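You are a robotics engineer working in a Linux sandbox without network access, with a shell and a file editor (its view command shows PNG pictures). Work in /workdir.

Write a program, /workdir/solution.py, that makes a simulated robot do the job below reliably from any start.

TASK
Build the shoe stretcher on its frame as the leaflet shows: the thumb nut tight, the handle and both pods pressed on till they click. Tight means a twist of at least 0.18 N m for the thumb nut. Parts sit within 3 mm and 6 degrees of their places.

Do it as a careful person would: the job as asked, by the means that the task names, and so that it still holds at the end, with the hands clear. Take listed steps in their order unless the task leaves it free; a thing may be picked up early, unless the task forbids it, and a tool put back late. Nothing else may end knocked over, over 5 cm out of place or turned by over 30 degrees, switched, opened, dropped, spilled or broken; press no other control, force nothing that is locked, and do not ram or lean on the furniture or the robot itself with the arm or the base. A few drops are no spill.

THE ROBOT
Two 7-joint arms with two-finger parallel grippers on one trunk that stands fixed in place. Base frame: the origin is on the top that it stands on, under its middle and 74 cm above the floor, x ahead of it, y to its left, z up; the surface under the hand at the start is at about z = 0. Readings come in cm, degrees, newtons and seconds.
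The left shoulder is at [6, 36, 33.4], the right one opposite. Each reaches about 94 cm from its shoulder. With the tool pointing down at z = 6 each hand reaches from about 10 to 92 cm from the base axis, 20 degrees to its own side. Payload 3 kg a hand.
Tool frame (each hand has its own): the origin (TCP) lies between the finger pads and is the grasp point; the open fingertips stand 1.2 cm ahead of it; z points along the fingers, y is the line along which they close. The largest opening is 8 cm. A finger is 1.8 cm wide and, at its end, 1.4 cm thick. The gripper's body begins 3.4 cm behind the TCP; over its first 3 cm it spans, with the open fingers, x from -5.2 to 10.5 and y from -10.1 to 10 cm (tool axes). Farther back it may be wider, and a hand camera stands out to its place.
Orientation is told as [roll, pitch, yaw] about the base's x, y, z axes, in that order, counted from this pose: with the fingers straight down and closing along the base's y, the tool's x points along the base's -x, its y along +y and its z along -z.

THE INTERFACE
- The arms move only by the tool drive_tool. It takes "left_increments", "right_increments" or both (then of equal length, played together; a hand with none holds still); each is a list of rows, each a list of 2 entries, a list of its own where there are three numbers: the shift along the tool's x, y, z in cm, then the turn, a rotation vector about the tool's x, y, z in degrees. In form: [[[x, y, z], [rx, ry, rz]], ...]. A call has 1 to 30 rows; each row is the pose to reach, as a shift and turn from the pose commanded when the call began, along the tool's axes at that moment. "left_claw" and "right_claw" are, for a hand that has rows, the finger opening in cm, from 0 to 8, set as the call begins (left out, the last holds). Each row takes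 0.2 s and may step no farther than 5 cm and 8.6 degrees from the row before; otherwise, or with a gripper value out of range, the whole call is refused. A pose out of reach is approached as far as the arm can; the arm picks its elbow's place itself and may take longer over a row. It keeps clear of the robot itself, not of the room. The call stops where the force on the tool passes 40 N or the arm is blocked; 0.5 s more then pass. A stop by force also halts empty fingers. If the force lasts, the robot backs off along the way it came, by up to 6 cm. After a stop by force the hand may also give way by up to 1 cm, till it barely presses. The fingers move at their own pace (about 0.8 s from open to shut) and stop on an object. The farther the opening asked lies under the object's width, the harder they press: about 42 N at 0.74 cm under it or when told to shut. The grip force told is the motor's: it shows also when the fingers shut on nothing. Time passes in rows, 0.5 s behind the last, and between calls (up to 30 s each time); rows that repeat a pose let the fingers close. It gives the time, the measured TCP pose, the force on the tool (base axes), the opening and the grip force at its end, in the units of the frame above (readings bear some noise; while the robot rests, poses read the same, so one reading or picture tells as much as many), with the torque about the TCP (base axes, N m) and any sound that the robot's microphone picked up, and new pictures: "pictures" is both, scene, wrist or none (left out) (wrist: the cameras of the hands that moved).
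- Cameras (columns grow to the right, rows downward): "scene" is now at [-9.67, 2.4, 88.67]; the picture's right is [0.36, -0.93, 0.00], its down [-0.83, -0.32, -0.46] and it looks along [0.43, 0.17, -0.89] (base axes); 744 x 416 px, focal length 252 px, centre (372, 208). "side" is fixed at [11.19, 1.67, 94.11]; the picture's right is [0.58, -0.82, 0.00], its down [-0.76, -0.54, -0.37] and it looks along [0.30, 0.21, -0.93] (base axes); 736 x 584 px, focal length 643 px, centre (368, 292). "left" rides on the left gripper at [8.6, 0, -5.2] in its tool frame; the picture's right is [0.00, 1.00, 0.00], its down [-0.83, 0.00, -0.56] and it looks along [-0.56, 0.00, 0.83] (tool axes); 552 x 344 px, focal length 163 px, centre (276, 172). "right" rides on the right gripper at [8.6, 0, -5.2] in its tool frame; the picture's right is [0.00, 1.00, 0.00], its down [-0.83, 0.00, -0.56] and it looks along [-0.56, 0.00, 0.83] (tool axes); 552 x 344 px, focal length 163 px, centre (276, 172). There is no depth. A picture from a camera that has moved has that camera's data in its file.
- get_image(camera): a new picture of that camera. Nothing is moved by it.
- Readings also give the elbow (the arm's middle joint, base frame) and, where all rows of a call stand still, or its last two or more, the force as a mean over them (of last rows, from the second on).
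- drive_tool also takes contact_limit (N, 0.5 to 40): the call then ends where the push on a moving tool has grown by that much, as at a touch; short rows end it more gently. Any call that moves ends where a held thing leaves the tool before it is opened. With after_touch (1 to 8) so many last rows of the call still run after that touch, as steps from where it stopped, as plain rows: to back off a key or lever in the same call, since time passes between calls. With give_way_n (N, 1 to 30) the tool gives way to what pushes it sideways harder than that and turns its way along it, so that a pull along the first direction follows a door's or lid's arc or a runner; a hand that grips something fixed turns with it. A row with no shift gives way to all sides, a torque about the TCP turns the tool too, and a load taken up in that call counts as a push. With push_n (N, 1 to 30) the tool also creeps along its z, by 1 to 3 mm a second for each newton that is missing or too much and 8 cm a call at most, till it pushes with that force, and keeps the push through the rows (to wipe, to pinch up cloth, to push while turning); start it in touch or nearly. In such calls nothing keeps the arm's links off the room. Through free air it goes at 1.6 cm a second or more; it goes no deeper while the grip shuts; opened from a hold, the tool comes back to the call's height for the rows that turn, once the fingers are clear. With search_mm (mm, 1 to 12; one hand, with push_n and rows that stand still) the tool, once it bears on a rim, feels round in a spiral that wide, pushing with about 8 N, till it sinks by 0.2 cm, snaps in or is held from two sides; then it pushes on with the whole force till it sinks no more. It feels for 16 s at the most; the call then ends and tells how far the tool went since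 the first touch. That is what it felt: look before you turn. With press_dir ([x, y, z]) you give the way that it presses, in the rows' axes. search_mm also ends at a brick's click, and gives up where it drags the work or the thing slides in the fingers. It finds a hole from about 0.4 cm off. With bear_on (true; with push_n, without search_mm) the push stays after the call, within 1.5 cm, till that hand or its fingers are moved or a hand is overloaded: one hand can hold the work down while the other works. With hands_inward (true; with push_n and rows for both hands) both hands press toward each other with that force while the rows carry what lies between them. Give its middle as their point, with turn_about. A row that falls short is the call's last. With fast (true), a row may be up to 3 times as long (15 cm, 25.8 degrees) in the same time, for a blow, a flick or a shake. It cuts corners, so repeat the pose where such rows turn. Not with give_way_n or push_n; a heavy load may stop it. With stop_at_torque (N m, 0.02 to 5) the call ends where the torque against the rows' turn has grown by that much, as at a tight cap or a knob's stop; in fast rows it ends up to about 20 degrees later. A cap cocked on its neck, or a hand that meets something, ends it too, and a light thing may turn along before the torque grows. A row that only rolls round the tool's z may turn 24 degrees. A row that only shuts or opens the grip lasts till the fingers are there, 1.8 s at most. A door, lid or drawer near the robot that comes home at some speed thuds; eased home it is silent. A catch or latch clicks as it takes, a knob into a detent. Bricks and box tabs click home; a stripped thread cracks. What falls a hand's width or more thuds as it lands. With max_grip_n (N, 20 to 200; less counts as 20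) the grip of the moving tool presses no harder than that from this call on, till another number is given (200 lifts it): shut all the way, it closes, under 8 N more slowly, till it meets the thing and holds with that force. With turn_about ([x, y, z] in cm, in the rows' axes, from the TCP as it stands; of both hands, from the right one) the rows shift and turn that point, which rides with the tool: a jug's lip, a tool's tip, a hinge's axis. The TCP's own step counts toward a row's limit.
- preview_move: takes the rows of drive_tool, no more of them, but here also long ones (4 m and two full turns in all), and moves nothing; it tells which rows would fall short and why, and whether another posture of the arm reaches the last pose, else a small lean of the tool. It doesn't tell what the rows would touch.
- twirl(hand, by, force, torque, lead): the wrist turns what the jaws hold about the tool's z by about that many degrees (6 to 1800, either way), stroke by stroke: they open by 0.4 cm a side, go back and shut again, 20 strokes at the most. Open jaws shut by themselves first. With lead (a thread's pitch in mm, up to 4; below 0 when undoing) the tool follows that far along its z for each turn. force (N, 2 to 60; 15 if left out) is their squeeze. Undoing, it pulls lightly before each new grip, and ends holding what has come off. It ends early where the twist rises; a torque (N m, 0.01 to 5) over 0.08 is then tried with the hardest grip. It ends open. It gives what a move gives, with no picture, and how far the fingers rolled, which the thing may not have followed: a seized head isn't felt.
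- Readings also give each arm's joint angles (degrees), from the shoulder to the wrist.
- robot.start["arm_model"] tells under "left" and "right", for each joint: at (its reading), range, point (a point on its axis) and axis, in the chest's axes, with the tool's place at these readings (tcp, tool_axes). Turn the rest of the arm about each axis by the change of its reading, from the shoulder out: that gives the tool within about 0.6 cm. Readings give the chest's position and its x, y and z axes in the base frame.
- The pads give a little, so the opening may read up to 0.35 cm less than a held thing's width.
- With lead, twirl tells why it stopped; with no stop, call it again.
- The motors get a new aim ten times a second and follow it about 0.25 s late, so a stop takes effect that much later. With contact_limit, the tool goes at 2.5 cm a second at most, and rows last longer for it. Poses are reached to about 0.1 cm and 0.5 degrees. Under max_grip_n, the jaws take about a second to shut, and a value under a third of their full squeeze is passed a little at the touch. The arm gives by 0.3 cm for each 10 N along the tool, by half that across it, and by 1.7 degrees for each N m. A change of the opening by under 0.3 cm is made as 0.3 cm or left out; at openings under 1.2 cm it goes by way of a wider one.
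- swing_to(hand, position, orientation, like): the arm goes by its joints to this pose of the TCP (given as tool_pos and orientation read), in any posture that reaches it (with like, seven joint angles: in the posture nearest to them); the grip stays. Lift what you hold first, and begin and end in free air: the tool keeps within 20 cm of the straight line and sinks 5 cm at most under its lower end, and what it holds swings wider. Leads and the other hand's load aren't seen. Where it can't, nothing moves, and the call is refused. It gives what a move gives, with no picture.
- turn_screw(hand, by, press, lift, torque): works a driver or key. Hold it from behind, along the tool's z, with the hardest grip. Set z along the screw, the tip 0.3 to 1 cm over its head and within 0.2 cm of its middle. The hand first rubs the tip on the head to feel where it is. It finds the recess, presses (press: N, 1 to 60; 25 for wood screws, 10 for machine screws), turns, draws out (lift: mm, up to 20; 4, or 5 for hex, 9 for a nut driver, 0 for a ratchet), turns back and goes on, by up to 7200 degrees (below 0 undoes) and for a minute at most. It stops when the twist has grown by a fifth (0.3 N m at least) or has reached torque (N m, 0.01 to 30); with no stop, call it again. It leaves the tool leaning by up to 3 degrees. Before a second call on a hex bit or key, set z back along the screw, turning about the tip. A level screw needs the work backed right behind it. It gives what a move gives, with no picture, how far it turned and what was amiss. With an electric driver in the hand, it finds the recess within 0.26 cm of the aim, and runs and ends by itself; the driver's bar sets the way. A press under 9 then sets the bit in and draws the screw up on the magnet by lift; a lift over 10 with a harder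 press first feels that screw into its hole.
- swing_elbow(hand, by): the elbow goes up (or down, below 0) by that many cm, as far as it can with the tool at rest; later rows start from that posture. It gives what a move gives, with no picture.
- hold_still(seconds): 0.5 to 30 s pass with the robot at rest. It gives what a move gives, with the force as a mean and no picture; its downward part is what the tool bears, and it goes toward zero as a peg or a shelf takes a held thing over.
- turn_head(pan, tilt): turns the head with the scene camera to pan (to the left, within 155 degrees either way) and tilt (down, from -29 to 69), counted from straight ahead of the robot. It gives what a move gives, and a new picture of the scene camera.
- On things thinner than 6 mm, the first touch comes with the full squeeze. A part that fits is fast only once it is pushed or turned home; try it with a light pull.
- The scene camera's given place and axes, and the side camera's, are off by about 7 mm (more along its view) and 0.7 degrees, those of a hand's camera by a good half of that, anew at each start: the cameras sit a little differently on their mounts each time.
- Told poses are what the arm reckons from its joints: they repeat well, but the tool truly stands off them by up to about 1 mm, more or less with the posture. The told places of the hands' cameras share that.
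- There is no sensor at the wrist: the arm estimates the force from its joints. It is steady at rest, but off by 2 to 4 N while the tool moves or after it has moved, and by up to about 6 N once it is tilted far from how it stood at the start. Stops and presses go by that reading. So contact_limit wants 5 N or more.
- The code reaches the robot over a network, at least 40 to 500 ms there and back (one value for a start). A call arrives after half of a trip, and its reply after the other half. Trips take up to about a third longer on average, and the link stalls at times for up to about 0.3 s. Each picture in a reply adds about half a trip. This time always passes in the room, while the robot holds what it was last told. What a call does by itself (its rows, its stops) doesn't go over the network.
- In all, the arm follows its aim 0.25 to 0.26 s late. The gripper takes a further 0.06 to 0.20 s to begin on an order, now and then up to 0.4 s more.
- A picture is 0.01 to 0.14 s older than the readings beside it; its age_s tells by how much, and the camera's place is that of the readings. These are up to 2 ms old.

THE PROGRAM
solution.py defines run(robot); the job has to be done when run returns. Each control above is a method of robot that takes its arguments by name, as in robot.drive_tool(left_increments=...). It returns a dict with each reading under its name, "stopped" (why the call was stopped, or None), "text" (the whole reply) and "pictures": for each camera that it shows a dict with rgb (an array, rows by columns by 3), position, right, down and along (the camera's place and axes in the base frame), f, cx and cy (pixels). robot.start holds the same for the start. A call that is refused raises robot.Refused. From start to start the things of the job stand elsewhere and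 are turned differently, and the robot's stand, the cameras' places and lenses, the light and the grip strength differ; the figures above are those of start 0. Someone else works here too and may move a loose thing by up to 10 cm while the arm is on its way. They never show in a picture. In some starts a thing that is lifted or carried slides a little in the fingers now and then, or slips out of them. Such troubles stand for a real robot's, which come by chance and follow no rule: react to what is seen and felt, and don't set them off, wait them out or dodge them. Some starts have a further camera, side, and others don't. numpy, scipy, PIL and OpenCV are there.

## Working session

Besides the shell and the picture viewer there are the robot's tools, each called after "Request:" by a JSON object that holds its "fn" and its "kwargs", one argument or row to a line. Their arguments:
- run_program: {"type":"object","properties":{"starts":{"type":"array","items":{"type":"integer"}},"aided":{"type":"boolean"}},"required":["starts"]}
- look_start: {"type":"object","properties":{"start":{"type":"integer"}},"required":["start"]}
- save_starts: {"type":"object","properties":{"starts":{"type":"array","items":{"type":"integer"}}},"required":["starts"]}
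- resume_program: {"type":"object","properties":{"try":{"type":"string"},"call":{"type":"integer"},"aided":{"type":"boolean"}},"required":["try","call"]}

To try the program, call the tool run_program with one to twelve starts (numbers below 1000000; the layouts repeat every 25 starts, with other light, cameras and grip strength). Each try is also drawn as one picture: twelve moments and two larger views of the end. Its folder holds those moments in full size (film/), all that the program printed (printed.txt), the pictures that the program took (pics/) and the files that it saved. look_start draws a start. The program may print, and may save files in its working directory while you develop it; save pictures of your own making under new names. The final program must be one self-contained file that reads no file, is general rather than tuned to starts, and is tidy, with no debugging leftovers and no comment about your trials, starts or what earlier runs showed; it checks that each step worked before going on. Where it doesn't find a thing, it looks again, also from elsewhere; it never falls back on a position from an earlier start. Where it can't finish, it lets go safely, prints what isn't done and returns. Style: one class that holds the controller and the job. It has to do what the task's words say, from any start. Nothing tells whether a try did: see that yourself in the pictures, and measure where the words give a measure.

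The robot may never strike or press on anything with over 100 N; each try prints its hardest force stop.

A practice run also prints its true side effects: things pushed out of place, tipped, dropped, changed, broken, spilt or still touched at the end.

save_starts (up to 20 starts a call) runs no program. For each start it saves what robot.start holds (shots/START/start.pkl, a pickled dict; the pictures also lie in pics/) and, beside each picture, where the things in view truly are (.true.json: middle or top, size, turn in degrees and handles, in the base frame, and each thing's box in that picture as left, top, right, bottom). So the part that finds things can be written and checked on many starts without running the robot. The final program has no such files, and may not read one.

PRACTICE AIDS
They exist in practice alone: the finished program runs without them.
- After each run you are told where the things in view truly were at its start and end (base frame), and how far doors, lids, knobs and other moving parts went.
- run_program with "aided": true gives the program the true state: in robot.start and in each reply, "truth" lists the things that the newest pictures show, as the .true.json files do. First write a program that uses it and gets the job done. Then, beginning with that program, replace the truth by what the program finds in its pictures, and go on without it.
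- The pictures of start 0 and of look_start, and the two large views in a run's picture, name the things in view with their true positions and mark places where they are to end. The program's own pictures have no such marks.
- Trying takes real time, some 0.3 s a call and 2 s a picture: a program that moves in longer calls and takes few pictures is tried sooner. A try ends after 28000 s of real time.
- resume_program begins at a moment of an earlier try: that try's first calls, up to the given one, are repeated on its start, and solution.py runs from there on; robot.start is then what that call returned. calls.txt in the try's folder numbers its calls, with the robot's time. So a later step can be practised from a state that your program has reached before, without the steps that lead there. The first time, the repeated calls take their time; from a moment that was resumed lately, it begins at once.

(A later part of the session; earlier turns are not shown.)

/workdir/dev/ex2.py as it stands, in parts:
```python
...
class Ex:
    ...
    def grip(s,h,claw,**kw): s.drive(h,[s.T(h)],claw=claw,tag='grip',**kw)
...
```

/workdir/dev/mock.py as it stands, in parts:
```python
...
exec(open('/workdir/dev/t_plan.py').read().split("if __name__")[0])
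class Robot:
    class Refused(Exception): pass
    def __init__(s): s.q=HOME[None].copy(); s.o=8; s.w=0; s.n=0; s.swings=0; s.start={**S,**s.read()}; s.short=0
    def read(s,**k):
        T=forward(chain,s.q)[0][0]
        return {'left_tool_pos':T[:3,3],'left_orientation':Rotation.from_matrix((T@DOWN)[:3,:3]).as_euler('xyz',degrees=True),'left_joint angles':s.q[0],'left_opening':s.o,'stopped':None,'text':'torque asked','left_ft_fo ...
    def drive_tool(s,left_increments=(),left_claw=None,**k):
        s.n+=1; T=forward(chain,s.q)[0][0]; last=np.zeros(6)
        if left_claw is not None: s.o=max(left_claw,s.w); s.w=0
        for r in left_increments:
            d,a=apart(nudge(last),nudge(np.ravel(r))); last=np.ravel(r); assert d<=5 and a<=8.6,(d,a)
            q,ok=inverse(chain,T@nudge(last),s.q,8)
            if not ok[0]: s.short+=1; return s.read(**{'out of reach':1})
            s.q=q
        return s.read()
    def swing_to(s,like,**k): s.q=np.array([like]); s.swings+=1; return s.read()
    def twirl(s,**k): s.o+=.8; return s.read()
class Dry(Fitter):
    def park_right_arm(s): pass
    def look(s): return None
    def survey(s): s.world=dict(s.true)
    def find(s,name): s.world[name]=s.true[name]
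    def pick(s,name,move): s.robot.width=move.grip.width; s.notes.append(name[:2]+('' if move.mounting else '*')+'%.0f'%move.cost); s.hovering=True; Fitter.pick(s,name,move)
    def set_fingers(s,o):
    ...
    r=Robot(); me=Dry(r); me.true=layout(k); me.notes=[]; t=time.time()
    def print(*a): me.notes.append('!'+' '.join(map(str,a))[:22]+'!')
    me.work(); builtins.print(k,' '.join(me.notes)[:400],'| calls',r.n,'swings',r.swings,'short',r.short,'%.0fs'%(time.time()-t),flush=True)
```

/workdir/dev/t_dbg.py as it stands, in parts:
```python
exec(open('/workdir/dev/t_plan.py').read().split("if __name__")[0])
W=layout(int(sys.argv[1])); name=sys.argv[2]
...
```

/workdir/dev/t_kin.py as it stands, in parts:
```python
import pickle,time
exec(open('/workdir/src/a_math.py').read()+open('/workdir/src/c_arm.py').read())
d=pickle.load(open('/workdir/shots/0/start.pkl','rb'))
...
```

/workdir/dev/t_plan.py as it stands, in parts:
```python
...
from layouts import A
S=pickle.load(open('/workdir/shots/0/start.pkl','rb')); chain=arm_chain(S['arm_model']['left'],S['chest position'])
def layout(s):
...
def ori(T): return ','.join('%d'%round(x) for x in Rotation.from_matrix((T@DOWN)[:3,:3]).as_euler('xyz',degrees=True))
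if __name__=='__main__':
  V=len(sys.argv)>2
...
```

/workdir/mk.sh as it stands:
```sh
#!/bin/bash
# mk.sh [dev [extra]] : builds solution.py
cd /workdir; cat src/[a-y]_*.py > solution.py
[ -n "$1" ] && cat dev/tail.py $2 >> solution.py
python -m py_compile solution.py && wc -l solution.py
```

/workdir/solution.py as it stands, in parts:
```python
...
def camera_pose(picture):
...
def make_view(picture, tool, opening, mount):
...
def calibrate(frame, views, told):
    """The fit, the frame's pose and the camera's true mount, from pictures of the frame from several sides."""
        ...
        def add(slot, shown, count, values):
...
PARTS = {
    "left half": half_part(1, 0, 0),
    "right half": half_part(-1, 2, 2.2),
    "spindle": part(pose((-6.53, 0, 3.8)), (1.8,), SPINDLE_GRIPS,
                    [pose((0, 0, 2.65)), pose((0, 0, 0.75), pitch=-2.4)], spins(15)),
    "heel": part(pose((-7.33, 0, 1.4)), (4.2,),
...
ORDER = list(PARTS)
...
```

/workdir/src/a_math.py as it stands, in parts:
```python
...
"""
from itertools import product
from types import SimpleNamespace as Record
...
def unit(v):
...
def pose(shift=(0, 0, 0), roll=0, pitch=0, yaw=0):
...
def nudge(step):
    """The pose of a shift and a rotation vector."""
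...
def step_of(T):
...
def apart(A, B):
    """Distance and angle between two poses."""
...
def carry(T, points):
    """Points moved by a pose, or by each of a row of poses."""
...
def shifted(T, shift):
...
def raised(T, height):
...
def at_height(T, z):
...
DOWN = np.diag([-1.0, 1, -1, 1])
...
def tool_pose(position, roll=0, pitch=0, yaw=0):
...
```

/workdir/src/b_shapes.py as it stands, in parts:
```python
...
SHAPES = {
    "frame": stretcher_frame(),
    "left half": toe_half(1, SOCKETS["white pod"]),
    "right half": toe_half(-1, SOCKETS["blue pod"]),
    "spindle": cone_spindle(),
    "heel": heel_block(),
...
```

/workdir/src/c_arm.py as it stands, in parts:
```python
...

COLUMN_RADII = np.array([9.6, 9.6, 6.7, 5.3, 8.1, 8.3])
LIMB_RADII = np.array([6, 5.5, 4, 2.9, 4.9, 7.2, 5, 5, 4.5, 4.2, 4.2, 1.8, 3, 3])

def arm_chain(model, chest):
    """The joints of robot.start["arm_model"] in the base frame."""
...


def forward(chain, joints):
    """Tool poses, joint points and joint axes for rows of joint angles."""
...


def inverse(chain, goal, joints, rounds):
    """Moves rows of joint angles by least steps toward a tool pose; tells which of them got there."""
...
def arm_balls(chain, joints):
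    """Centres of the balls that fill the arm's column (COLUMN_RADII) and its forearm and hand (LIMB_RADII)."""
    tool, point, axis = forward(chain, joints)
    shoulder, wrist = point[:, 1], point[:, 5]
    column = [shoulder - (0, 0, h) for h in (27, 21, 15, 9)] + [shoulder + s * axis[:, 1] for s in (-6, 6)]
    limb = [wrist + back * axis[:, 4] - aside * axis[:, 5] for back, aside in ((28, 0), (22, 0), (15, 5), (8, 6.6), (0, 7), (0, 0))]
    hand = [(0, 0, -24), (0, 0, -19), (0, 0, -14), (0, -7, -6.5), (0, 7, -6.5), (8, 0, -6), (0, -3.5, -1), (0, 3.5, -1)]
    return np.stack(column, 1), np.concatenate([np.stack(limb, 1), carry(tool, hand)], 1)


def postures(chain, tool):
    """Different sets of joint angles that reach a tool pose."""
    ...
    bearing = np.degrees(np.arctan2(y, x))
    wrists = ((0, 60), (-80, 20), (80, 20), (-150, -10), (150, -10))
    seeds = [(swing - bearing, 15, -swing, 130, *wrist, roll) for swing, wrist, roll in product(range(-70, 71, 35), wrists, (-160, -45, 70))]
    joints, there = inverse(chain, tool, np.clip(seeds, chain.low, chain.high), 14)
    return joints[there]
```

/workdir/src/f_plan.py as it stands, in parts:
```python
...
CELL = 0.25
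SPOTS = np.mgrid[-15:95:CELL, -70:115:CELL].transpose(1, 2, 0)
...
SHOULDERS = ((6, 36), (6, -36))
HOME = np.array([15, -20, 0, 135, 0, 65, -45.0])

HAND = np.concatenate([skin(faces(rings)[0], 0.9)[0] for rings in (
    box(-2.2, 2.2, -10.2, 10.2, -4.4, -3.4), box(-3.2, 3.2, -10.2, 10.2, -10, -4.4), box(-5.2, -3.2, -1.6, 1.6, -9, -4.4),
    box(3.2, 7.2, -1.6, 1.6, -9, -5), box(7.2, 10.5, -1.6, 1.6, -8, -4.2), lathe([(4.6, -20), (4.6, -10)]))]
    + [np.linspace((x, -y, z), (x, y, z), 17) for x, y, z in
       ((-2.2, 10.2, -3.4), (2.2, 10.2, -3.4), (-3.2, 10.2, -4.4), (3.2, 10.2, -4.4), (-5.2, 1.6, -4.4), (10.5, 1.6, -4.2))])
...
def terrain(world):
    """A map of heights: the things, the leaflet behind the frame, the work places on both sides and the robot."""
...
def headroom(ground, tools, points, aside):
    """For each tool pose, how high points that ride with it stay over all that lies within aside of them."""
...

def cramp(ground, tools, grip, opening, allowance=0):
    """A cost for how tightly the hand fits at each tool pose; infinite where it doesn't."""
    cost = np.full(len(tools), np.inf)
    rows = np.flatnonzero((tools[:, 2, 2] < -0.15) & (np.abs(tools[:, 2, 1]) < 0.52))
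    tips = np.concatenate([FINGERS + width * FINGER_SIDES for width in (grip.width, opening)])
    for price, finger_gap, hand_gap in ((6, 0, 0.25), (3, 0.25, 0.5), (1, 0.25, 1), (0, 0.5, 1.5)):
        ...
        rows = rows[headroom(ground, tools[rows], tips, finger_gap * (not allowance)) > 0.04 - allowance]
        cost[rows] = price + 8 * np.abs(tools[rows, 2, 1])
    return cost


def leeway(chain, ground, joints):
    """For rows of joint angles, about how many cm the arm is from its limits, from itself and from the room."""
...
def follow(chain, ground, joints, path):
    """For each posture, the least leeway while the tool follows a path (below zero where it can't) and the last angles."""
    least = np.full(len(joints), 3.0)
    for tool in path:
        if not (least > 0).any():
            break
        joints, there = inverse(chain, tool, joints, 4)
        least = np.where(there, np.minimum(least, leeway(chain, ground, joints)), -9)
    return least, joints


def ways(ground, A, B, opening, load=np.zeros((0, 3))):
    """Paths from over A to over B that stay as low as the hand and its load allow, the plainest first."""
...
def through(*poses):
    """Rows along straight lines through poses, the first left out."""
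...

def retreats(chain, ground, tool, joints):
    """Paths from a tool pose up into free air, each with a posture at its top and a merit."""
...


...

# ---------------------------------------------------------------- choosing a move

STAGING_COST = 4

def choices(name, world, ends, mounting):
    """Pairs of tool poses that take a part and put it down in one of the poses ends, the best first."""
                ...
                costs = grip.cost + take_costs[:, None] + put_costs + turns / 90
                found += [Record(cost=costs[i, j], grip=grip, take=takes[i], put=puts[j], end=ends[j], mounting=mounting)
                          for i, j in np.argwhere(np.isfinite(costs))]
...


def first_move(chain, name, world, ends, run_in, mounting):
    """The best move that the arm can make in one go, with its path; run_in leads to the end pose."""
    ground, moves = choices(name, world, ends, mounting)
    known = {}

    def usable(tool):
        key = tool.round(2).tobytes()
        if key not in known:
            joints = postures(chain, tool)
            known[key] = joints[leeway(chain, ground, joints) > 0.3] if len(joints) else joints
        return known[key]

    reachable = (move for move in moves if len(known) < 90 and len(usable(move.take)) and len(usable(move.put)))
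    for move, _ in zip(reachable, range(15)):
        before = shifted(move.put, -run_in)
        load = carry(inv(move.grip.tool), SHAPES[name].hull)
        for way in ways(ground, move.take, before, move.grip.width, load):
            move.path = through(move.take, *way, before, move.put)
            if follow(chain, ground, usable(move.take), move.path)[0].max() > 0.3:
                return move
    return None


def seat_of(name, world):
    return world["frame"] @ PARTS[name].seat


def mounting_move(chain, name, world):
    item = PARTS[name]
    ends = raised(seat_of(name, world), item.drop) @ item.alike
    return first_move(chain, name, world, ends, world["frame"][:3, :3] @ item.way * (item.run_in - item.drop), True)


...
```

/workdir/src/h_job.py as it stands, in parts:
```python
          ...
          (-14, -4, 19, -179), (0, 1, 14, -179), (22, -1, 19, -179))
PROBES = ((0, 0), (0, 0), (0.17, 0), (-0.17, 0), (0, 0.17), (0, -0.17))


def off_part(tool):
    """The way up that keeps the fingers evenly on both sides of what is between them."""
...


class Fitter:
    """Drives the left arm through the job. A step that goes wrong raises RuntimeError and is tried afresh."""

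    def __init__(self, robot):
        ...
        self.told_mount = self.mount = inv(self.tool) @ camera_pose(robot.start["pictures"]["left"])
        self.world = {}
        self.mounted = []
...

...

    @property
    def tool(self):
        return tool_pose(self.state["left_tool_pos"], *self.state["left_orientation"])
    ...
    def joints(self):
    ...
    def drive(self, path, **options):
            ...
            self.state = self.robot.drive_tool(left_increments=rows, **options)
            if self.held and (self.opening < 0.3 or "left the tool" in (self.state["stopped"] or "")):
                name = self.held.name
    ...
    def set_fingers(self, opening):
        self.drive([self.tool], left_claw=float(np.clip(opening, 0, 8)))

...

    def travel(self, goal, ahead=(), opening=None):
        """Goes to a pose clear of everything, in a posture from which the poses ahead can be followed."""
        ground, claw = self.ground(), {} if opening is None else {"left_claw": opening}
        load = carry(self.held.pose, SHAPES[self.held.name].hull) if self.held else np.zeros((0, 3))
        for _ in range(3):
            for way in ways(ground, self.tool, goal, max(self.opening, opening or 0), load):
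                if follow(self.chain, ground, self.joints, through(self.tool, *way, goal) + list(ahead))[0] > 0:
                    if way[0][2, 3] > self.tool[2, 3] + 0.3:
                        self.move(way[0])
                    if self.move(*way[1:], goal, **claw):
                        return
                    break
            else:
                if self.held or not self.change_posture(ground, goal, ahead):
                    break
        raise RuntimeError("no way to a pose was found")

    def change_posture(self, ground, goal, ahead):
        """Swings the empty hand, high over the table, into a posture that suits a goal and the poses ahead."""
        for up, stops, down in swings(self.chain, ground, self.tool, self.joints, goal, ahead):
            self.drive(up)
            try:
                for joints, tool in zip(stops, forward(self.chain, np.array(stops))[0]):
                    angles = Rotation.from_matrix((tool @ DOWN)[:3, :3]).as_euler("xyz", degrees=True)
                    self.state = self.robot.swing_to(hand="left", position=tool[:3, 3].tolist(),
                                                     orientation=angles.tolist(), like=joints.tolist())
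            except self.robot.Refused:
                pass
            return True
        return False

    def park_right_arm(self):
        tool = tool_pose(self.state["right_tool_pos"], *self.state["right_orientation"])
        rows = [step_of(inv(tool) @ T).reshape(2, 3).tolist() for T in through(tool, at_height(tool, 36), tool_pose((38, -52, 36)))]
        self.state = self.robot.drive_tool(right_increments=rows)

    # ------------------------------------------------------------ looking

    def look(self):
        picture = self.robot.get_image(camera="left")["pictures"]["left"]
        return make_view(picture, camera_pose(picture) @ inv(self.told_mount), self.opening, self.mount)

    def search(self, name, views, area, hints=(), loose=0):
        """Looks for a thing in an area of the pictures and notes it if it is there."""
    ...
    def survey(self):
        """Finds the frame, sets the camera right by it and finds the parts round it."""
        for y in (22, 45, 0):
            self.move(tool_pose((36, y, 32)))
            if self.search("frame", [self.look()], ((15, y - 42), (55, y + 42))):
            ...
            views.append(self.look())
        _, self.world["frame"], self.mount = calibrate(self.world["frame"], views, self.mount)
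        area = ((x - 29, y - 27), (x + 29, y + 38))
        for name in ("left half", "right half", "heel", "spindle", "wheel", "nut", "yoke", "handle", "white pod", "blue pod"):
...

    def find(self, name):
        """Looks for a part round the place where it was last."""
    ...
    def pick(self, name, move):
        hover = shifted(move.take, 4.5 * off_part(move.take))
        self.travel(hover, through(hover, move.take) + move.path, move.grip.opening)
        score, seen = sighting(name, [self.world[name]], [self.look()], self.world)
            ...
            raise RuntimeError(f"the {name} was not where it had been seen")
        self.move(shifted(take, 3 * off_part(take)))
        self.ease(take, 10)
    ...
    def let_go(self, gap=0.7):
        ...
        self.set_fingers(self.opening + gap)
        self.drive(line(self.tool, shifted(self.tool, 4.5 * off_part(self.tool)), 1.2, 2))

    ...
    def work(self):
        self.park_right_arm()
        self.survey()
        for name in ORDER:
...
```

```bash
cd /workdir && cat > dev/t_map.py <<'E'
exec(open('/workdir/dev/t_plan.py').read().split("if __name__")[0])
g=terrain({'frame':pose((66.5,-40,0),yaw=-90)}); g.for_arm[:]=0
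for lean in (0,15,30):
    print('lean',lean,' columns r=12..36 step 3: normal/flipped')
    for z in (18,14,10,6,2):
        o=[]
        for r in range(12,37,3):
            best=[-9,-9]
            for yaw in (-90,90):
                T=pose((6+r,36,z),pitch=lean)@tool_pose((0,0,0),yaw=yaw); J=postures(chain,T)
                for q,l in zip(J,leeway(chain,g,J) if len(J) else []): k=int(abs(q[4])>100); best[k]=max(best[k],l)
            o.append('%4.1f/%4.1f'%tuple(best))
        print('%2d'%z,'  '.join(o).replace('-9.0','   x'))
E
python dev/t_map.py
```

```text
lean 0  columns r=12..36 step 3: normal/flipped
18    x/   x     x/   x     x/   x     x/   x     x/   x  -0.6/   x   1.2/   x   2.5/   x   3.7/   x
14    x/   x     x/-2.6     x/-0.1     x/ 0.9     x/ 0.6     x/ 0.4   1.0/ 0.0   2.3/   x   3.6/   x
10    x/   x     x/-4.7     x/-2.0     x/ 0.8     x/ 2.4  -0.0/ 1.9   1.1/ 1.3   2.5/ 0.7   3.8/ 0.3
 6    x/   x     x/-5.8     x/-2.7   0.2/ 0.2   0.4/ 3.2   0.6/ 3.4   1.8/ 2.7   3.2/ 2.1   4.4/ 1.4
 2    x/-8.3     x/-5.4     x/-2.5     x/ 0.4   0.9/ 3.3   3.2/ 5.1   3.1/ 4.2   4.2/ 3.2   5.2/ 2.5
lean 15  columns r=12..36 step 3: normal/flipped
18    x/   x     x/   x     x/   x     x/   x   1.0/   x   2.3/   x   3.5/   x   4.7/   x   6.0/   x
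14    x/   x     x/   x     x/   x     x/   x   0.7/   x   2.0/   x   3.2/   x   4.5/   x   5.9/   x
10    x/-4.8     x/-2.4     x/ 0.1     x/   x   0.6/   x   2.0/   x   3.3/   x   4.6/   x   6.0/   x
 6    x/-6.6     x/-3.7     x/-0.8  -2.4/ 0.9   0.9/ 0.2   2.4/   x   3.7/   x   5.0/   x   6.3/   x
 2    x/-6.4     x/-3.6     x/-0.7   0.8/ 2.2   2.0/ 1.3   3.2/ 0.4   4.3/   x   5.6/   x   6.8/   x
lean 30  columns r=12..36 step 3: normal/flipped
18    x/   x     x/   x   0.5/   x   2.1/   x   3.3/   x   4.6/   x   5.9/   x   7.2/   x   8.6/   x
14    x/   x     x/   x   0.5/   x   1.8/   x   3.0/   x   4.3/   x   5.7/   x   7.1/   x   8.5/   x
10    x/   x     x/   x   0.3/   x   1.8/   x   3.1/   x   4.4/   x   5.7/   x   7.1/   x   8.5/   x
 6    x/-4.2     x/   x   0.6/   x   2.1/   x   3.4/   x   4.7/   x   6.0/   x   7.4/   x   8.8/   x
 2    x/-4.5  -1.5/-1.5   1.4/   x   2.8/   x   4.0/   x   5.2/   x   6.5/   x   7.8/   x   9.2/   x
```

```bash
cd /workdir && python - <<'E'
s=open('src/c_arm.py').read()
s=s.replace("wrists = ((0, 60), (-80, 20), (80, 20), (-150, -10), (150, -10))","wrists = ((0, 60), (-70, 25), (70, 25))")
s=s.replace("    return joints[there]\n","    return joints[there & ((np.abs(joints[:, 4]) < 100) | (joints[:, 5] > 15))]\n")
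open('src/c_arm.py','w').write(s)
s=open('dev/mock.py').read()
s=s.replace("""    def print(*a): me.notes.append('!'+' '.join(map(str,a))[:22]+'!')
    me.work();""","""    def print(*a):
        m=' '.join(map(str,a)); me.notes.append('!'+m[:26]+'!')
        if 'no way to take' in m or me.notes.count(me.notes[-1])>2: raise KeyError
    try: me.work()
    except KeyError: pass
   """)
open('dev/mock.py','w').write(s)
E
cat > dev/mockall.sh <<'E'
cd /workdir; export OMP_NUM_THREADS=1
timeout 570 python dev/mock.py "${1:-range(0,25)}[0::2]" > /tmp/m1.txt 2>&1 &
timeout 570 python dev/mock.py "${1:-range(0,25)}[1::2]" > /tmp/m2.txt 2>&1; wait; cat /tmp/m1.txt /tmp/m2.txt | sort -n | cut -c1-260
E
bash dev/mockall.sh
```

```text
0 bl*9 !no way to a pose was found! bl*9 !no way to a pose was found! bl*9 !no way to a pose was found! | calls 9 swings 9 short 0 25s
1 wh*10 le0 !no way to a pose was found! le0 !no way to a pose was found! le0 !no way to a pose was found! | calls 10 swings 0 short 0 9s
2 le0 ri0 sp5 !no way to a pose was found! sp5 !no way to a pose was found! sp5 !no way to a pose was found! | calls 27 swings 0 short 0 13s
3 !no way to take the left ha! | calls 0 swings 0 short 0 20s
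4 le0 ri0 sp7 he0 yo2 nu0 !no way to a pose was found! nu0 !no way to a pose was found! nu0 !no way to a pose was found! | calls 64 swings 1 short 0 29s
5 le*7 le0 ri*4 ri0 sp2 !no way to a pose was found! sp2 !no way to a pose was found! sp2 !no way to a pose was found! | calls 48 swings 1 short 0 18s
6 le0 ri0 sp*15 !no way to a pose was found! sp*15 !no way to a pose was found! sp*15 !no way to a pose was found! | calls 36 swings 9 short 0 20s
7 le0 ri0 !no way to take the spindle! | calls 27 swings 0 short 0 28s
8 le*14 le2 ri0 sp5 !no way to a pose was found! sp5 !no way to a pose was found! sp5 !no way to a pose was found! | calls 39 swings 1 short 0 13s
9 le0 ri0 sp2 !no way to a pose was found! sp2 !no way to a pose was found! sp2 !no way to a pose was found! | calls 27 swings 0 short 0 19s
10 le4 ri0 sp10 he1 yo2 nu0 wh2 ha4 !no way to a pose was found! ha4 !no way to a pose was found! ha4 !no way to a pose was found! | calls 94 swings 9 short 0 32s
11 le1 ri0 sp5 !no way to a pose was found! sp5 !no way to a pose was found! sp5 !no way to a pose was found! | calls 28 swings 1 short 0 15s
12 le0 ri0 sp5 !no way to a pose was found! sp5 !no way to a pose was found! sp5 !no way to a pose was found! | calls 27 swings 0 short 0 8s
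13 le0 ri0 sp5 !no way to a pose was found! sp5 !no way to a pose was found! sp5 !no way to a pose was found! | calls 28 swings 1 short 0 29s
14 le*5 le0 !no way to take the right h! | calls 24 swings 0 short 0 19s
15 bl*11 le1 ri0 sp2 !no way to a pose was found! sp2 !no way to a pose was found! sp2 !no way to a pose was found! | calls 38 swings 1 short 0 13s
16 le0 ri0 sp*7 !no way to a pose was found! sp*7 !no way to a pose was found! sp*7 !no way to a pose was found! | calls 27 swings 0 short 0 26s
17 le*12 le1 ri0 sp5 !no way to a pose was found! sp5 !no way to a pose was found! sp5 !no way to a pose was found! | calls 37 swings 0 short 0 14s
18 !no way to take the left ha! | calls 0 swings 0 short 0 3s
19 le0 ri0 sp5 !no way to a pose was found! sp5 !no way to a pose was found! sp5 !no way to a pose was found! | calls 27 swings 0 short 0 16s
20 le*17 le1 !no way to take the right h! | calls 24 swings 0 short 0 24s
21 le4 ri0 sp2 !no way to a pose was found! sp2 !no way to a pose was found! sp2 !no way to a pose was found! | calls 27 swings 0 short 0 12s
22 bl*14 le0 !no way to a pose was found! le0 !no way to a pose was found! le0 !no way to a pose was found! | calls 10 swings 0 short 1 8s
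23 wh*8 !no way to a pose was found! wh*8 !no way to a pose was found! wh*8 !no way to a pose was found! | calls 0 swings 0 short 0 43s
24 !no way to take the left ha! | calls 0 swings 0 short 0 8s
```

```bash
cd /workdir && python - <<'E'
def sub(path, a, b, new):
    s=open(path).read(); i=s.index(a); j=s.index(b,i) if b else len(s); open(path,'w').write(s[:i]+new+s[j:])
def rep(path,a,b):
    s=open(path).read(); assert a in s,a; open(path,'w').write(s.replace(a,b))
sub('src/f_plan.py','def retreats(','# ---------------------------------------------------------------- choosing a move','''def backed(tool, distance=4.5):
    return tool @ pose((0, 0, -distance))


def way_out(ground, tool):
    """Rows from a tool pose up into free air, away from the shoulder where that is near."""
    outward = np.r_[tool[:2, 3] - SHOULDERS[0], 0]
    top = shifted(at_height(tool, max(tool[2, 3], 25)), unit(outward) * max(0, 38 - norm(outward)))
    return through(tool, *next(ways(ground, tool, top, 8), []), top)


def swings(chain, ground, joints, goal, ahead):
    """Postures to swing through in free air, the last of them a good one for going down to a goal and on from there."""
    def clear(before, after):
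        sweep = np.linspace(before, after, 16)
        return headroom(ground, forward(chain, sweep)[0], HAND, 1.25).min() > 5 and leeway(chain, ground, sweep).min() > -0.5

    arrivals = postures(chain, goal)
    coming, tops = follow(chain, ground, arrivals, [goal, *way_out(ground, goal)])
    least = np.minimum(coming, follow(chain, ground, arrivals, ahead)[0]).clip(max=1.5)
    order = np.argsort(norm(tops - joints, axis=1) / 300 - least)
    for via, k in product(([], [HOME]), order[least[order] > 0]):
        stops = [joints, *via, tops[k]]
        if all(map(clear, stops, stops[1:])):
            yield np.array(stops[1:])


''')
sub('src/f_plan.py','def first_move(','def seat_of(','''def first_move(chain, name, world, ends, run_in, mounting):
    """The best move that the arm can make in one go, with its path; run_in leads to the end pose."""
    ground, moves = choices(name, world, ends, mounting)
    known, best, tried = {}, None, 0

    def usable(tool):
        key = tool.round(2).tobytes()
        if key not in known:
            joints = postures(chain, tool)
            least = follow(chain, ground, joints, [tool, backed(tool), *way_out(ground, backed(tool))])[0]
            known[key] = joints[least > 0.2], least[least > 0.2]
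        return known[key]

    for move in moves:
        if len(known) > 70 or tried > 14 or (best and move.cost > best.cost - 0.5):
            break
        if len(usable(move.take)[0]) and len(usable(move.put)[0]):
            tried += 1
            before, after = shifted(move.put, -run_in), backed(move.put)
            for way in ways(ground, move.take, before, move.grip.width, carry(inv(move.grip.tool), SHAPES[name].hull)):
                move.path = through(move.take, *way, before, move.put, after) + way_out(ground, after)
                joints, least = usable(move.take)
                least = np.minimum(least, follow(chain, ground, joints, move.path)[0]).max()
                if least > 0.2:
                    move.cost += 2 * max(0, 1.2 - least)
                    best = move if not best or move.cost < best.cost else best
                    break
    return best


''')
rep('src/f_plan.py','''    rows = np.flatnonzero((tools[:, 2, 2] < -0.15) & (np.abs(tools[:, 2, 1]) < 0.52))
''','''    wrist = norm(tools[:, :2, 3] - 25 * tools[:, :2, 2] - SHOULDERS[0], axis=1)
    rows = np.flatnonzero((tools[:, 2, 2] < -0.15) & (np.abs(tools[:, 2, 1]) < 0.52) & (wrist > 24))
''')
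rep('src/f_plan.py',"cost[rows] = price + 8 * np.abs(tools[rows, 2, 1])","cost[rows] = price + 8 * np.abs(tools[rows, 2, 1]) + np.maximum(0, 30 - wrist[rows]) / 2")
rep('src/f_plan.py',"    least = np.full(len(joints), 3.0)\n    for tool in path:\n        if not (least > 0).any():\n            break\n        joints, there = inverse(chain, tool, joints, 4)\n        least = np.where(there, np.minimum(least, leeway(chain, ground, joints)), -9)\n",
"    least, joints = np.full(len(joints), 3.0), joints.copy()\n    for tool in path:\n        rows = np.flatnonzero(least > -1)\n        if not len(rows):\n            break\n        joints[rows], there = inverse(chain, tool, joints[rows], 4)\n        least[rows] = np.where(there, np.minimum(least[rows], leeway(chain, ground, joints[rows])), -9)\n")
sub('src/h_job.py','    def travel(','    def park_right_arm','''    def travel(self, goal, ahead=(), opening=None):
        """Goes to a pose clear of everything, in a posture from which the poses ahead can be followed."""
        ground, claw = self.ground(), {} if opening is None else {"left_claw": opening}
        load = carry(self.held.pose, SHAPES[self.held.name].hull) if self.held else np.zeros((0, 3))
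        for _ in range(3):
            now = leeway(self.chain, ground, self.joints)[0]
            for way in ways(ground, self.tool, goal, max(self.opening, opening or 0), load):
                least, joints = follow(self.chain, ground, self.joints, through(self.tool, *way, goal))
                if least[0] > min(0, now - 0.2) and follow(self.chain, ground, joints, ahead)[0] > 0:
                    if way[0][2, 3] > self.tool[2, 3] + 0.3:
                        self.move(way[0])
                    if self.move(*way[1:], goal, **claw):
                        return
                    break
            if self.held:
                break
            if self.change_posture(ground, goal, ahead) and self.move(*way_out(ground, goal)[::-1], goal, **claw):
                return
        raise RuntimeError("no way to a pose was found")

    def change_posture(self, ground, goal, ahead):
        """Swings the empty hand, high over the table, into a posture that suits a goal and the poses ahead."""
        self.drive(way_out(ground, self.tool))
        for stops in swings(self.chain, ground, self.joints[0], goal, ahead):
            try:
                for joints, tool in zip(stops, forward(self.chain, stops)[0]):
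                    angles = Rotation.from_matrix((tool @ DOWN)[:3, :3]).as_euler("xyz", degrees=True)
                    self.state = self.robot.swing_to(hand="left", position=tool[:3, 3].tolist(),
                                                     orientation=angles.tolist(), like=joints.tolist())
                return True
            except self.robot.Refused:
                if apart(self.tool, way_out(ground, self.tool)[-1])[0] > 1:
                    break
        return False

''')
rep('src/h_job.py',"hover = shifted(move.take, 4.5 * off_part(move.take))","hover = backed(move.take)")
rep('src/h_job.py',"self.move(shifted(take, 3 * off_part(take)))","self.move(backed(take, 3))")
rep('src/h_job.py',"shifted(self.tool, 4.5 * off_part(self.tool))","backed(self.tool)")
sub('src/h_job.py','def off_part','class Fitter','')
E
bash dev/mockall.sh
```

```text
0 bl*11 le*6 le1 ri0 sp*11 sp0 he0 yo7 !no way to take the nut! | calls 96 swings 1 short 0 25s
1 wh*12 !no way to a pose was found! wh*12 !no way to a pose was found! wh*12 !no way to a pose was found! | calls 9 swings 0 short 0 29s
2 wh*13 le0 ri0 sp*6 sp0 he1 yo0 nu3 wh0 ha*8 ha2 wh6 bl*6 bl1 | calls 179 swings 5 short 0 34s
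3 !no way to take the left ha! | calls 0 swings 0 short 0 8s
4 le0 ri0 sp7 he0 yo2 nu*7 nu1 wh0 ha*9 ha2 wh4 bl*11 !no way to a pose was found! bl*11 !no way to a pose was found! bl*11 !no way to a pose was found! | calls 159 swings 13 short 17 48s
5 le*7 le0 ri*4 ri0 sp6 he1 yo1 nu1 wh0 ha6 wh*12 wh2 bl*9 bl1 | calls 174 swings 5 short 0 31s
6 le0 ri1 sp*21 sp8 he2 yo1 nu0 wh0 ha4 wh6 bl2 | calls 151 swings 4 short 0 32s
7 le0 ri0 sp*10 sp1 he3 yo2 nu0 wh0 ha*7 ha2 wh*11 wh4 bl*12 bl3 | calls 174 swings 3 short 0 32s
8 le*14 le2 ri0 sp7 he2 yo2 nu1 wh3 ha*8 ha2 wh4 bl2 | calls 155 swings 6 short 0 25s
9 le0 ri0 sp*8 sp0 !no way to take the heel! | calls 51 swings 1 short 0 15s
10 wh*15 le4 ri0 sp*8 sp0 he1 yo2 nu0 wh2 ha5 wh3 bl*9 bl1 | calls 165 swings 2 short 0 22s
11 le1 ri0 sp*6 !no way to a pose was found! sp*6 !no way to a pose was found! sp*6 !no way to a pose was found! | calls 37 swings 1 short 0 15s
12 nu*7 le0 ri0 sp*6 sp0 he2 yo2 nu0 wh0 ha*8 ha2 wh5 bl4 | calls 165 swings 2 short 0 29s
13 le0 ri0 sp5 he*7 he0 yo0 nu0 wh0 ha*6 !no way to a pose was found! ha*6 !no way to a pose was found! ha*6 !no way to a pose was found! | calls 110 swings 4 short 0 59s
14 bl*21 le*5 le0 !no way to take the right h! | calls 34 swings 0 short 0 31s
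15 bl*13 le1 ri0 sp*5 sp0 he2 yo2 nu*6 nu0 !no way to a pose was found! nu0 !no way to a pose was found! nu0 !no way to a pose was found! | calls 106 swings 2 short 0 22s
16 le0 ri0 sp*11 sp2 !no way to a pose was found! sp2 !no way to a pose was found! sp2 !no way to a pose was found! | calls 71 swings 3 short 0 22s
17 le*12 le1 ri0 sp*7 sp0 he2 yo7 nu0 wh3 !the fingers did not get ro! wh3 ha*8 ha2 wh*11 wh2 bl*18 bl2 | calls 194 swings 7 short 2 53s
18 !no way to take the left ha! | calls 0 swings 0 short 0 3s
19 wh*12 le0 ri0 sp*6 sp0 he3 yo7 nu0 wh3 ha*6 ha0 wh2 bl*8 bl1 | calls 175 swings 4 short 0 30s
20 le*17 le1 ri*10 ri1 sp15 he2 yo2 nu0 wh3 ha3 wh4 bl*6 bl1 | calls 171 swings 5 short 0 33s
21 le4 ri0 sp*6 sp0 he4 yo0 nu0 wh0 ha*5 !no way to a pose was found! ha*5 !no way to a pose was found! ha*5 !no way to a pose was found! | calls 131 swings 4 short 0 28s
22 bl*19 le0 ri0 sp*7 sp0 he1 yo3 nu0 wh0 ha*4 ha0 wh5 bl5 | calls 163 swings 3 short 0 26s
23 wh*21 !no way to take the left ha! | calls 11 swings 0 short 0 21s
24 wh*8 !no way to take the left ha! | calls 10 swings 0 short 0 7s
```

```bash
cd /workdir && cat > dev/ed.py <<'E'
def sub(path, a, b, new):
    path='/workdir/'+path; s=open(path).read(); i=s.index(a); j=s.index(b,i) if b else len(s); open(path,'w').write(s[:i]+new+s[j:])
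def rep(path,a,b):
    path='/workdir/'+path; s=open(path).read(); assert a in s,a; open(path,'w').write(s.replace(a,b))
E
python - <<'E'
exec(open('/workdir/dev/ed.py').read())
c='src/c_arm.py'; f='src/f_plan.py'; h='src/h_job.py'
rep(c,"COLUMN_RADII = np.array([9.6, 9.6, 6.7, 5.3, 8.1, 8.3])","COLUMN_RADII = np.array([9.6, 9.6, 6.7, 5.3, 8.1, 8.3, 9.6, 9.6, 8, 14])")
rep(c,'''    column = [shoulder - (0, 0, h) for h in (27, 21, 15, 9)] + [shoulder + s * axis[:, 1] for s in (-6, 6)]
''','''    column = [shoulder - (0, 0, h) for h in (27, 21, 15, 9)] + [shoulder + s * axis[:, 1] for s in (-6, 6)]
    column += [shoulder * (1, -1, 1) - (0, 0, h) for h in (27, 21, 15, 0)]
''')
rep(c,"fill the arm's column (COLUMN_RADII) and its forearm","fill both arms' columns (COLUMN_RADII) and this arm's forearm")
sub(c,"def arm_chain(","def forward(",'''def arm_of(start, hand):
    """An arm's joints in the base frame, and the told mount of its camera."""
    model, chest = start["arm_model"][hand], start["chest position"]
    tool = pose(np.add(model["tcp"], chest))
    tool[:3, :3] = Rotation.from_matrix(np.transpose(model["tool_axes"])).as_matrix()
    axis, point = unit(np.array(model["axis"], float)), np.add(model["point"], chest)
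    cross = np.cross(np.eye(3), axis[:, None])
    low, high = np.transpose(model["range"])
    mount = inv(tool_pose(start[f"{hand}_tool_pos"], *start[f"{hand}_orientation"])) @ camera_pose(start["pictures"][hand])
    return Record(hand=hand, at=np.array(model["at"]), low=low, high=high, axis=axis, cross=cross, square=cross @ cross,
                  point=point, base=point[0, :2], tool=tool, told_mount=mount, mount=mount)


''')
for p in (c,f,h): rep(p,'chain','arm')
rep(f,"def cramp(ground, tools, grip, opening, allowance=0):","def cramp(arm, ground, tools, grip, opening, allowance=0):")
rep(f,"- 25 * tools[:, :2, 2] - SHOULDERS[0], axis=1)","- 25 * tools[:, :2, 2] - arm.base, axis=1)")
rep(f,"& (wrist > 24))","& (wrist > 24) & (wrist < 79))")
rep(f,"np.maximum(0, 30 - wrist[rows]) / 2","np.maximum(0, np.abs(wrist[rows] - 52) - 22) / 2")
rep(f,"def way_out(ground, tool):","def way_out(arm, ground, tool):")
rep(f,"tool[:2, 3] - SHOULDERS[0], 0]","tool[:2, 3] - arm.base, 0]")
rep(f,"way_out(ground,","way_out(arm, ground,"); rep(h,"way_out(ground,","way_out(self.arm, ground,")
rep(f,"cramp(ground, ","cramp(arm, ground, ")
rep(f,"def choices(name,","def choices(arm, name,"); rep(f,"= choices(name,","= choices(arm, name,")
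rep(f,"Record(cost=costs[i, j], grip=grip,","Record(cost=costs[i, j], arm=arm, grip=grip,")
rep(f,"def swings(arm, ground, joints, goal, ahead):","def swings(arm, ground, joints, goal, ahead, hint):")
rep(f,"    arrivals = postures(arm, goal)\n","    arrivals = np.r_[postures(arm, goal), hint]\n")
rep(f,"    for via, k in product(([], [HOME]), order[least[order] > 0]):","    for via, k in product(([], [(np.sign(arm.base[1]) * 15, *HOME)]), order[least[order] > 0]):")
rep(f,"HOME = np.array([15, -20, 0, 135, 0, 65, -45.0])","HOME = (-20, 0, 135, 0, 65, -45)")
rep(f,'''                least = np.minimum(least, follow(arm, ground, joints, move.path)[0]).max()
                if least > 0.2:
                    move.cost += 2 * max(0, 1.2 - least)
''','''                least = np.minimum(least, follow(arm, ground, joints, move.path)[0])
                if least.max() > 0.2:
                    move.cost += 2 * max(0, 1.2 - least.max())
                    move.postures = joints[least > 0.2]
''')
sub(f,'def mounting_move(',None,'''def cheapest(moves, good_enough):
    """The best of some moves, or the first that is good enough; they are worked out only as far as needed."""
    best = None
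    for move in filter(None, moves):
        best = move if not best or move.cost < best.cost else best
        if best.cost < good_enough:
            break
    return best


def mounting_move(arms, name, world):
    item = PARTS[name]
    ends = raised(seat_of(name, world), item.drop) @ item.alike
    run_in = world["frame"][:3, :3] @ item.way * (item.run_in - item.drop)
    return cheapest((first_move(arm, name, world, ends, run_in, True) for arm in arms), 2.5)


def roomy_spots(arm, name, world):
    """Places on the table to put a part down, the roomiest near by first."""
    heights = terrain({other: T for other, T in world.items() if other != name}).heights
    heights[np.abs(SPOTS[..., 1] - world["frame"][1, 3]) > 34] += 1
    low, high = (cv2.distanceTransform(np.uint8(heights < top), cv2.DIST_L2, 5) * CELL for top in (0.1, 4.5))
    merit = (np.minimum(low - SHAPES[name].radius, 5) + np.minimum(high, 14) / 2 - norm(SPOTS - world[name][:2, 3], axis=2) / 12
             - np.maximum(np.abs(norm(SPOTS - arm.base, axis=2) - 50) - 18, 0) / 2 - np.maximum(18 - SPOTS[..., 0], 0))
    for _ in range(3):
        spot = SPOTS.reshape(-1, 2)[merit.argmax()]
        yield np.r_[spot, 0]
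        merit[norm(SPOTS - spot, axis=2) < 12] = -99


def staging_move(arm, arms, name, world, later):
    """A move to a roomy place from which the part can be mounted in the later world; its cost counts both."""
    stance = shifted(PARTS[name].stances[-1], -SHAPES[name].centre * (1, 1, 0))
    for spot in roomy_spots(arm, name, world):
        ends = np.array([pose(spot, yaw=yaw) @ stance for yaw in range(0, 360, 20)])
        while len(ends) and (move := first_move(arm, name, world, ends, np.array([0, 0, -2.0]), False)):
            if then := mounting_move(arms, name, {**later, name: move.end}):
                move.cost += then.cost + STAGING_COST
                return move
            ends = ends[[apart(end, move.end)[1] > 50 for end in ends]]
    return None


def next_move(arms, name, world):
    """Mounts a part, or first puts it somewhere better."""
    def moves():
        yield mounting_move(arms, name, world)
        yield from (staging_move(arm, arms, name, world, world) for arm in arms)

    return cheapest(moves(), STAGING_COST + 3)


def early_move(arms, name, world):
    """A move that gets a part out of a place that the parts before it would wall in, if it lies in one."""
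    later = {**world, **{other: seat_of(other, world) for other in ORDER[:ORDER.index(name)]}}
    late = next_move(arms, name, later)
    if late and late.cost < 2.5 * STAGING_COST:
        return None
    early = cheapest((staging_move(arm, arms, name, world, later) for arm in arms), 2.5 * STAGING_COST)
    return early if early and (not late or early.cost < late.cost - 2) else None
''')
sub(h,"        self.arm = arm_arm","        self.world = {}",'''        self.arms = [arm_of(robot.start, hand) for hand in ("left", "right")]
        self.arm = self.arms[0]
''')
sub(h,"    @property\n    def tool","            if self.held and (self.opening",'''    def reading(self, key):
        return self.state[f"{self.arm.hand}_{key}"]

    @property
    def tool(self):
        return tool_pose(self.reading("tool_pos"), *self.reading("orientation"))

    @property
    def joints(self):
        return np.array([self.reading("joint angles")], float)

    @property
    def opening(self):
        return self.reading("opening")

    def drive(self, path, opening=None, **options):
        """Plays poses as rows and tells whether all of them were played."""
        if opening is not None:
            options[f"{self.arm.hand}_claw"] = float(np.clip(opening, 0, 8))
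        for first in range(0, len(path), 20):
            rows = [step_of(inv(self.tool) @ T).reshape(2, 3).tolist() for T in path[first:first + 20]]
            self.state = self.robot.drive_tool(**{f"{self.arm.hand}_increments": rows}, **options)
''')
rep(h,"self.drive([self.tool], left_claw=float(np.clip(opening, 0, 8)))","self.drive([self.tool], opening)")
rep(h,'def travel(self, goal, ahead=(), opening=None):','def travel(self, goal, ahead=(), opening=None, hint=np.zeros((0, 7))):')
rep(h,'ground, claw = self.ground(), {} if opening is None else {"left_claw": opening}','ground = self.ground()')
rep(h,'**claw','opening=opening')
rep(h,'self.change_posture(ground, goal, ahead)','self.change_posture(ground, goal, ahead, hint)')
rep(h,'def change_posture(self, ground, goal, ahead)','def change_posture(self, ground, goal, ahead, hint)')
rep(h,'self.joints[0], goal, ahead)','self.joints[0], goal, ahead, hint)')
rep(h,'hand="left"','hand=self.arm.hand')
sub(h,"    def park_right_arm","    # ------------------------------------------------------------ looking",'''    def use(self, arm):
        """Parks the arm in use, if it is another."""
        if arm is not self.arm:
            self.travel(PARKED[self.arm.hand])
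            self.arm = arm

''')
sub(h,"    def look(self)","    def search(",'''    def look(self):
        picture = self.robot.get_image(camera=self.arm.hand)["pictures"][self.arm.hand]
        return make_view(picture, camera_pose(picture) @ inv(self.arm.told_mount), self.opening, self.arm.mount)

''')
rep(h,'''        for y in (22, 45, 0):
''','''        left, right = self.arms
        self.arm = right
        self.move(at_height(self.tool, 36), PARKED["right"])
        self.arm = left
        for y in (22, 45, 0):
''')
rep(h,'''        _, self.world["frame"], self.mount = calibrate(self.world["frame"], views, self.mount)
''','''        _, self.world["frame"], left.mount = calibrate(self.world["frame"], views, left.mount)
        views += self.calibrate_right()
''')
rep(h,"    def find(self, name):",'''    def calibrate_right(self):
        """Sets the right hand's camera right and gives its pictures. That arm stays unused if it can't see the frame well."""
        frame, right, views = self.world["frame"], self.arms.pop(), []
        if norm(frame[:2, 3] - right.base) < 75:
            self.use(right)
            for yaw in (-90, 0, 90, 170):
                with suppress(RuntimeError):
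                    self.travel(tool_pose((*frame[:2, 3] - (0, 3), 15), yaw=yaw))
                    views.append(self.look())
        if len(views) > 2:
            fit, _, right.mount = calibrate(frame, views, right.mount)
            if fit > 0.55:
                self.arms.append(right)
                return views
        return []

    def find(self, name):''')
rep(h,"        self.travel(hover, through(hover, move.take) + move.path, move.grip.opening)","        self.use(move.arm)\n        self.travel(hover, through(hover, move.take) + move.path, move.grip.opening, move.postures)")
rep(h,"        self.park_right_arm()\n","")
rep(h,"early_move(self.arm,","early_move(self.arms,"); rep(h,"next_move(self.arm,","next_move(self.arms,")
rep(h,"PROBES = ","PARKED = {\"left\": tool_pose((26, 70, 36)), \"right\": tool_pose((38, -52, 36))}\nPROBES = ")
rep('src/a_math.py',"from itertools","from contextlib import suppress\nfrom itertools")
rep('dev/t_plan.py',"chain=arm_chain(S['arm_model']['left'],S['chest position'])","arms=[arm_of(S,h) for h in ('left','right')]")
rep('dev/t_plan.py',"(chain,","(arms,")
sub('dev/mock.py','class Robot','class Dry','''class Robot:
    class Refused(Exception): pass
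    def __init__(s): s.q={h:np.array([S[h+'_joint angles']]) for h in ('left','right')}; s.arm=dict(zip(s.q,arms)); s.o={h:8 for h in s.q}; s.w=0; s.n=0; s.swings=0; s.start=S; s.short=0
    def read(s,**k):
        for h in s.q:
            T=forward(s.arm[h],s.q[h])[0][0]
            k.update({h+'_tool_pos':T[:3,3],h+'_orientation':Rotation.from_matrix((T@DOWN)[:3,:3]).as_euler('xyz',degrees=True),h+'_joint angles':s.q[h][0],h+'_opening':s.o[h],h+'_ft_force':[0,0,0]})
        return {'stopped':None,'text':'torque asked',**k}
    def drive_tool(s,**k):
        h='left' if 'left_increments' in k else 'right'
        s.n+=1; T=forward(s.arm[h],s.q[h])[0][0]; last=np.zeros(6)
        if h+'_claw' in k: s.o[h]=max(k[h+'_claw'],s.w); s.w=0
        for r in k[h+'_increments']:
            d,a=apart(nudge(last),nudge(np.ravel(r))); last=np.ravel(r); assert d<=5 and a<=8.6,(d,a)
            q,ok=inverse(s.arm[h],T@nudge(last),s.q[h],12)
            if not ok[0]: s.short+=1; return s.read(**{'out of reach':1})
            s.q[h]=q
        return s.read()
    def swing_to(s,hand,like,**k): s.q[hand]=np.array([like]); s.swings+=1; return s.read()
    def twirl(s,hand,**k): s.o[hand]+=.8; return s.read()
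''')
rep('dev/mock.py',"    def park_right_arm(s): pass\n","")
rep('dev/mock.py',"    def survey(s): s.world=dict(s.true)","    def survey(s):\n        s.world=dict(s.true); s.arm=s.arms[1]; s.move(PARKED['right']); s.arm=s.arms[0]; s.move(tool_pose((36,22,30)))\n        if norm(s.world['frame'][:2,3]-s.arms[1].base)>75: s.arms.pop()")
rep('dev/mock.py',"s.notes.append(name[:2]+","s.notes.append((name[:2] if move.arm.hand=='left' else name[:2].upper())+")
E
./mk.sh; python dev/lint.py solution.py; bash dev/mockall.sh
```

```text
1435 solution.py
undefined set()
unused ['run', '__init__']
self? set()
0 bl*11 le*6 le1 ri0 SP*8 sp0 he0 yo7 !no way to take the nut! | calls 103 swings 5 short 0 79s
1 wh*12 le0 ri0 SP*7 sp0 he1 yo2 nu1 wh3 ha4 wh5 bl1 | calls 164 swings 5 short 0 41s
2 wh*13 le0 ri0 SP6 he1 yo0 nu3 wh0 ha*5 ha0 wh6 bl*9 bl4 | calls 171 swings 4 short 0 51s
3 !no way to take the left ha! | calls 2 swings 0 short 0 17s
4 le0 ri0 SP3 he0 yo2 NU1 wh0 ha*6 ha0 wh4 bl*14 bl4 | calls 165 swings 6 short 0 37s
5 wh*14 le*7 le0 ri*4 ri0 SP2 he1 yo1 nu1 wh0 ha6 wh7 bl*12 bl4 | calls 184 swings 2 short 0 98s
6 le0 ri1 sp*16 !no way to a pose was found! sp*16 !no way to a pose was found! sp*16 !no way to a pose was found! | calls 34 swings 1 short 0 23s
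7 le0 ri0 SP*9 sp1 !no way to a pose was found! sp1 !no way to a pose was found! sp1 !no way to a pose was found! | calls 62 swings 3 short 0 33s
8 le*11 le0 ri0 SP2 he2 yo2 nu1 wh3 HA*6 ha1 wh4 bl5 | calls 167 swings 7 short 0 31s
9 le0 ri0 SP3 !no way to take the heel! | calls 44 swings 2 short 0 15s
10 wh*14 le4 ri0 sp*8 sp0 he1 yo2 nu0 wh2 ha5 wh2 bl*13 bl4 | calls 165 swings 0 short 0 77s
11 le1 ri0 SP6 he2 yo7 nu0 wh2 ha7 wh3 !no way to a pose was found! wh3 !no way to a pose was found! wh3 !no way to a pose was found! | calls 112 swings 3 short 0 21s
12 le0 ri0 SP5 he2 yo2 NU0 wh0 ha*4 ha0 wh5 bl7 | calls 156 swings 6 short 0 40s
13 le0 ri0 SP5 HE*6 he1 yo0 nu0 wh0 ha*6 ha1 wh*11 wh3 bl*17 bl6 | calls 181 swings 6 short 0 61s
14 le6 !no way to take the right h! | calls 16 swings 0 short 0 41s
15 bl*16 le1 ri0 SP2 he2 yo2 nu*6 nu0 !no way to a pose was found! nu0 !no way to a pose was found! nu0 !no way to a pose was found! | calls 102 swings 3 short 0 35s
16 le0 ri0 SP*8 sp2 !no way to a pose was found! sp2 !no way to a pose was found! sp2 !no way to a pose was found! | calls 61 swings 4 short 0 25s
17 le*12 le1 ri0 SP6 he2 yo7 nu0 wh3 ha*5 ha0 wh*11 wh2 bl*21 bl5 | calls 180 swings 3 short 0 81s
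18 !no way to take the left ha! | calls 2 swings 0 short 0 4s
19 wh*13 le0 ri0 SP6 HE2 yo7 nu0 wh3 ha*6 ha0 wh3 bl*11 bl4 | calls 174 swings 3 short 0 45s
20 le*17 le1 RI1 sp15 he2 yo2 nu0 wh3 ha3 wh4 bl*6 bl1 | calls 168 swings 7 short 0 30s
21 le4 ri0 SP2 he4 yo0 nu0 wh0 ha*5 !no way to a pose was found! ha*5 ha0 wh8 bl*13 bl5 | calls 173 swings 4 short 0 90s
22 le0 ri0 SP6 he1 yo3 nu0 wh0 ha*4 ha0 wh5 bl*20 bl4 | calls 160 swings 2 short 0 27s
24 wh*8 !no way to take the left ha! | calls 12 swings 0 short 0 6s
```

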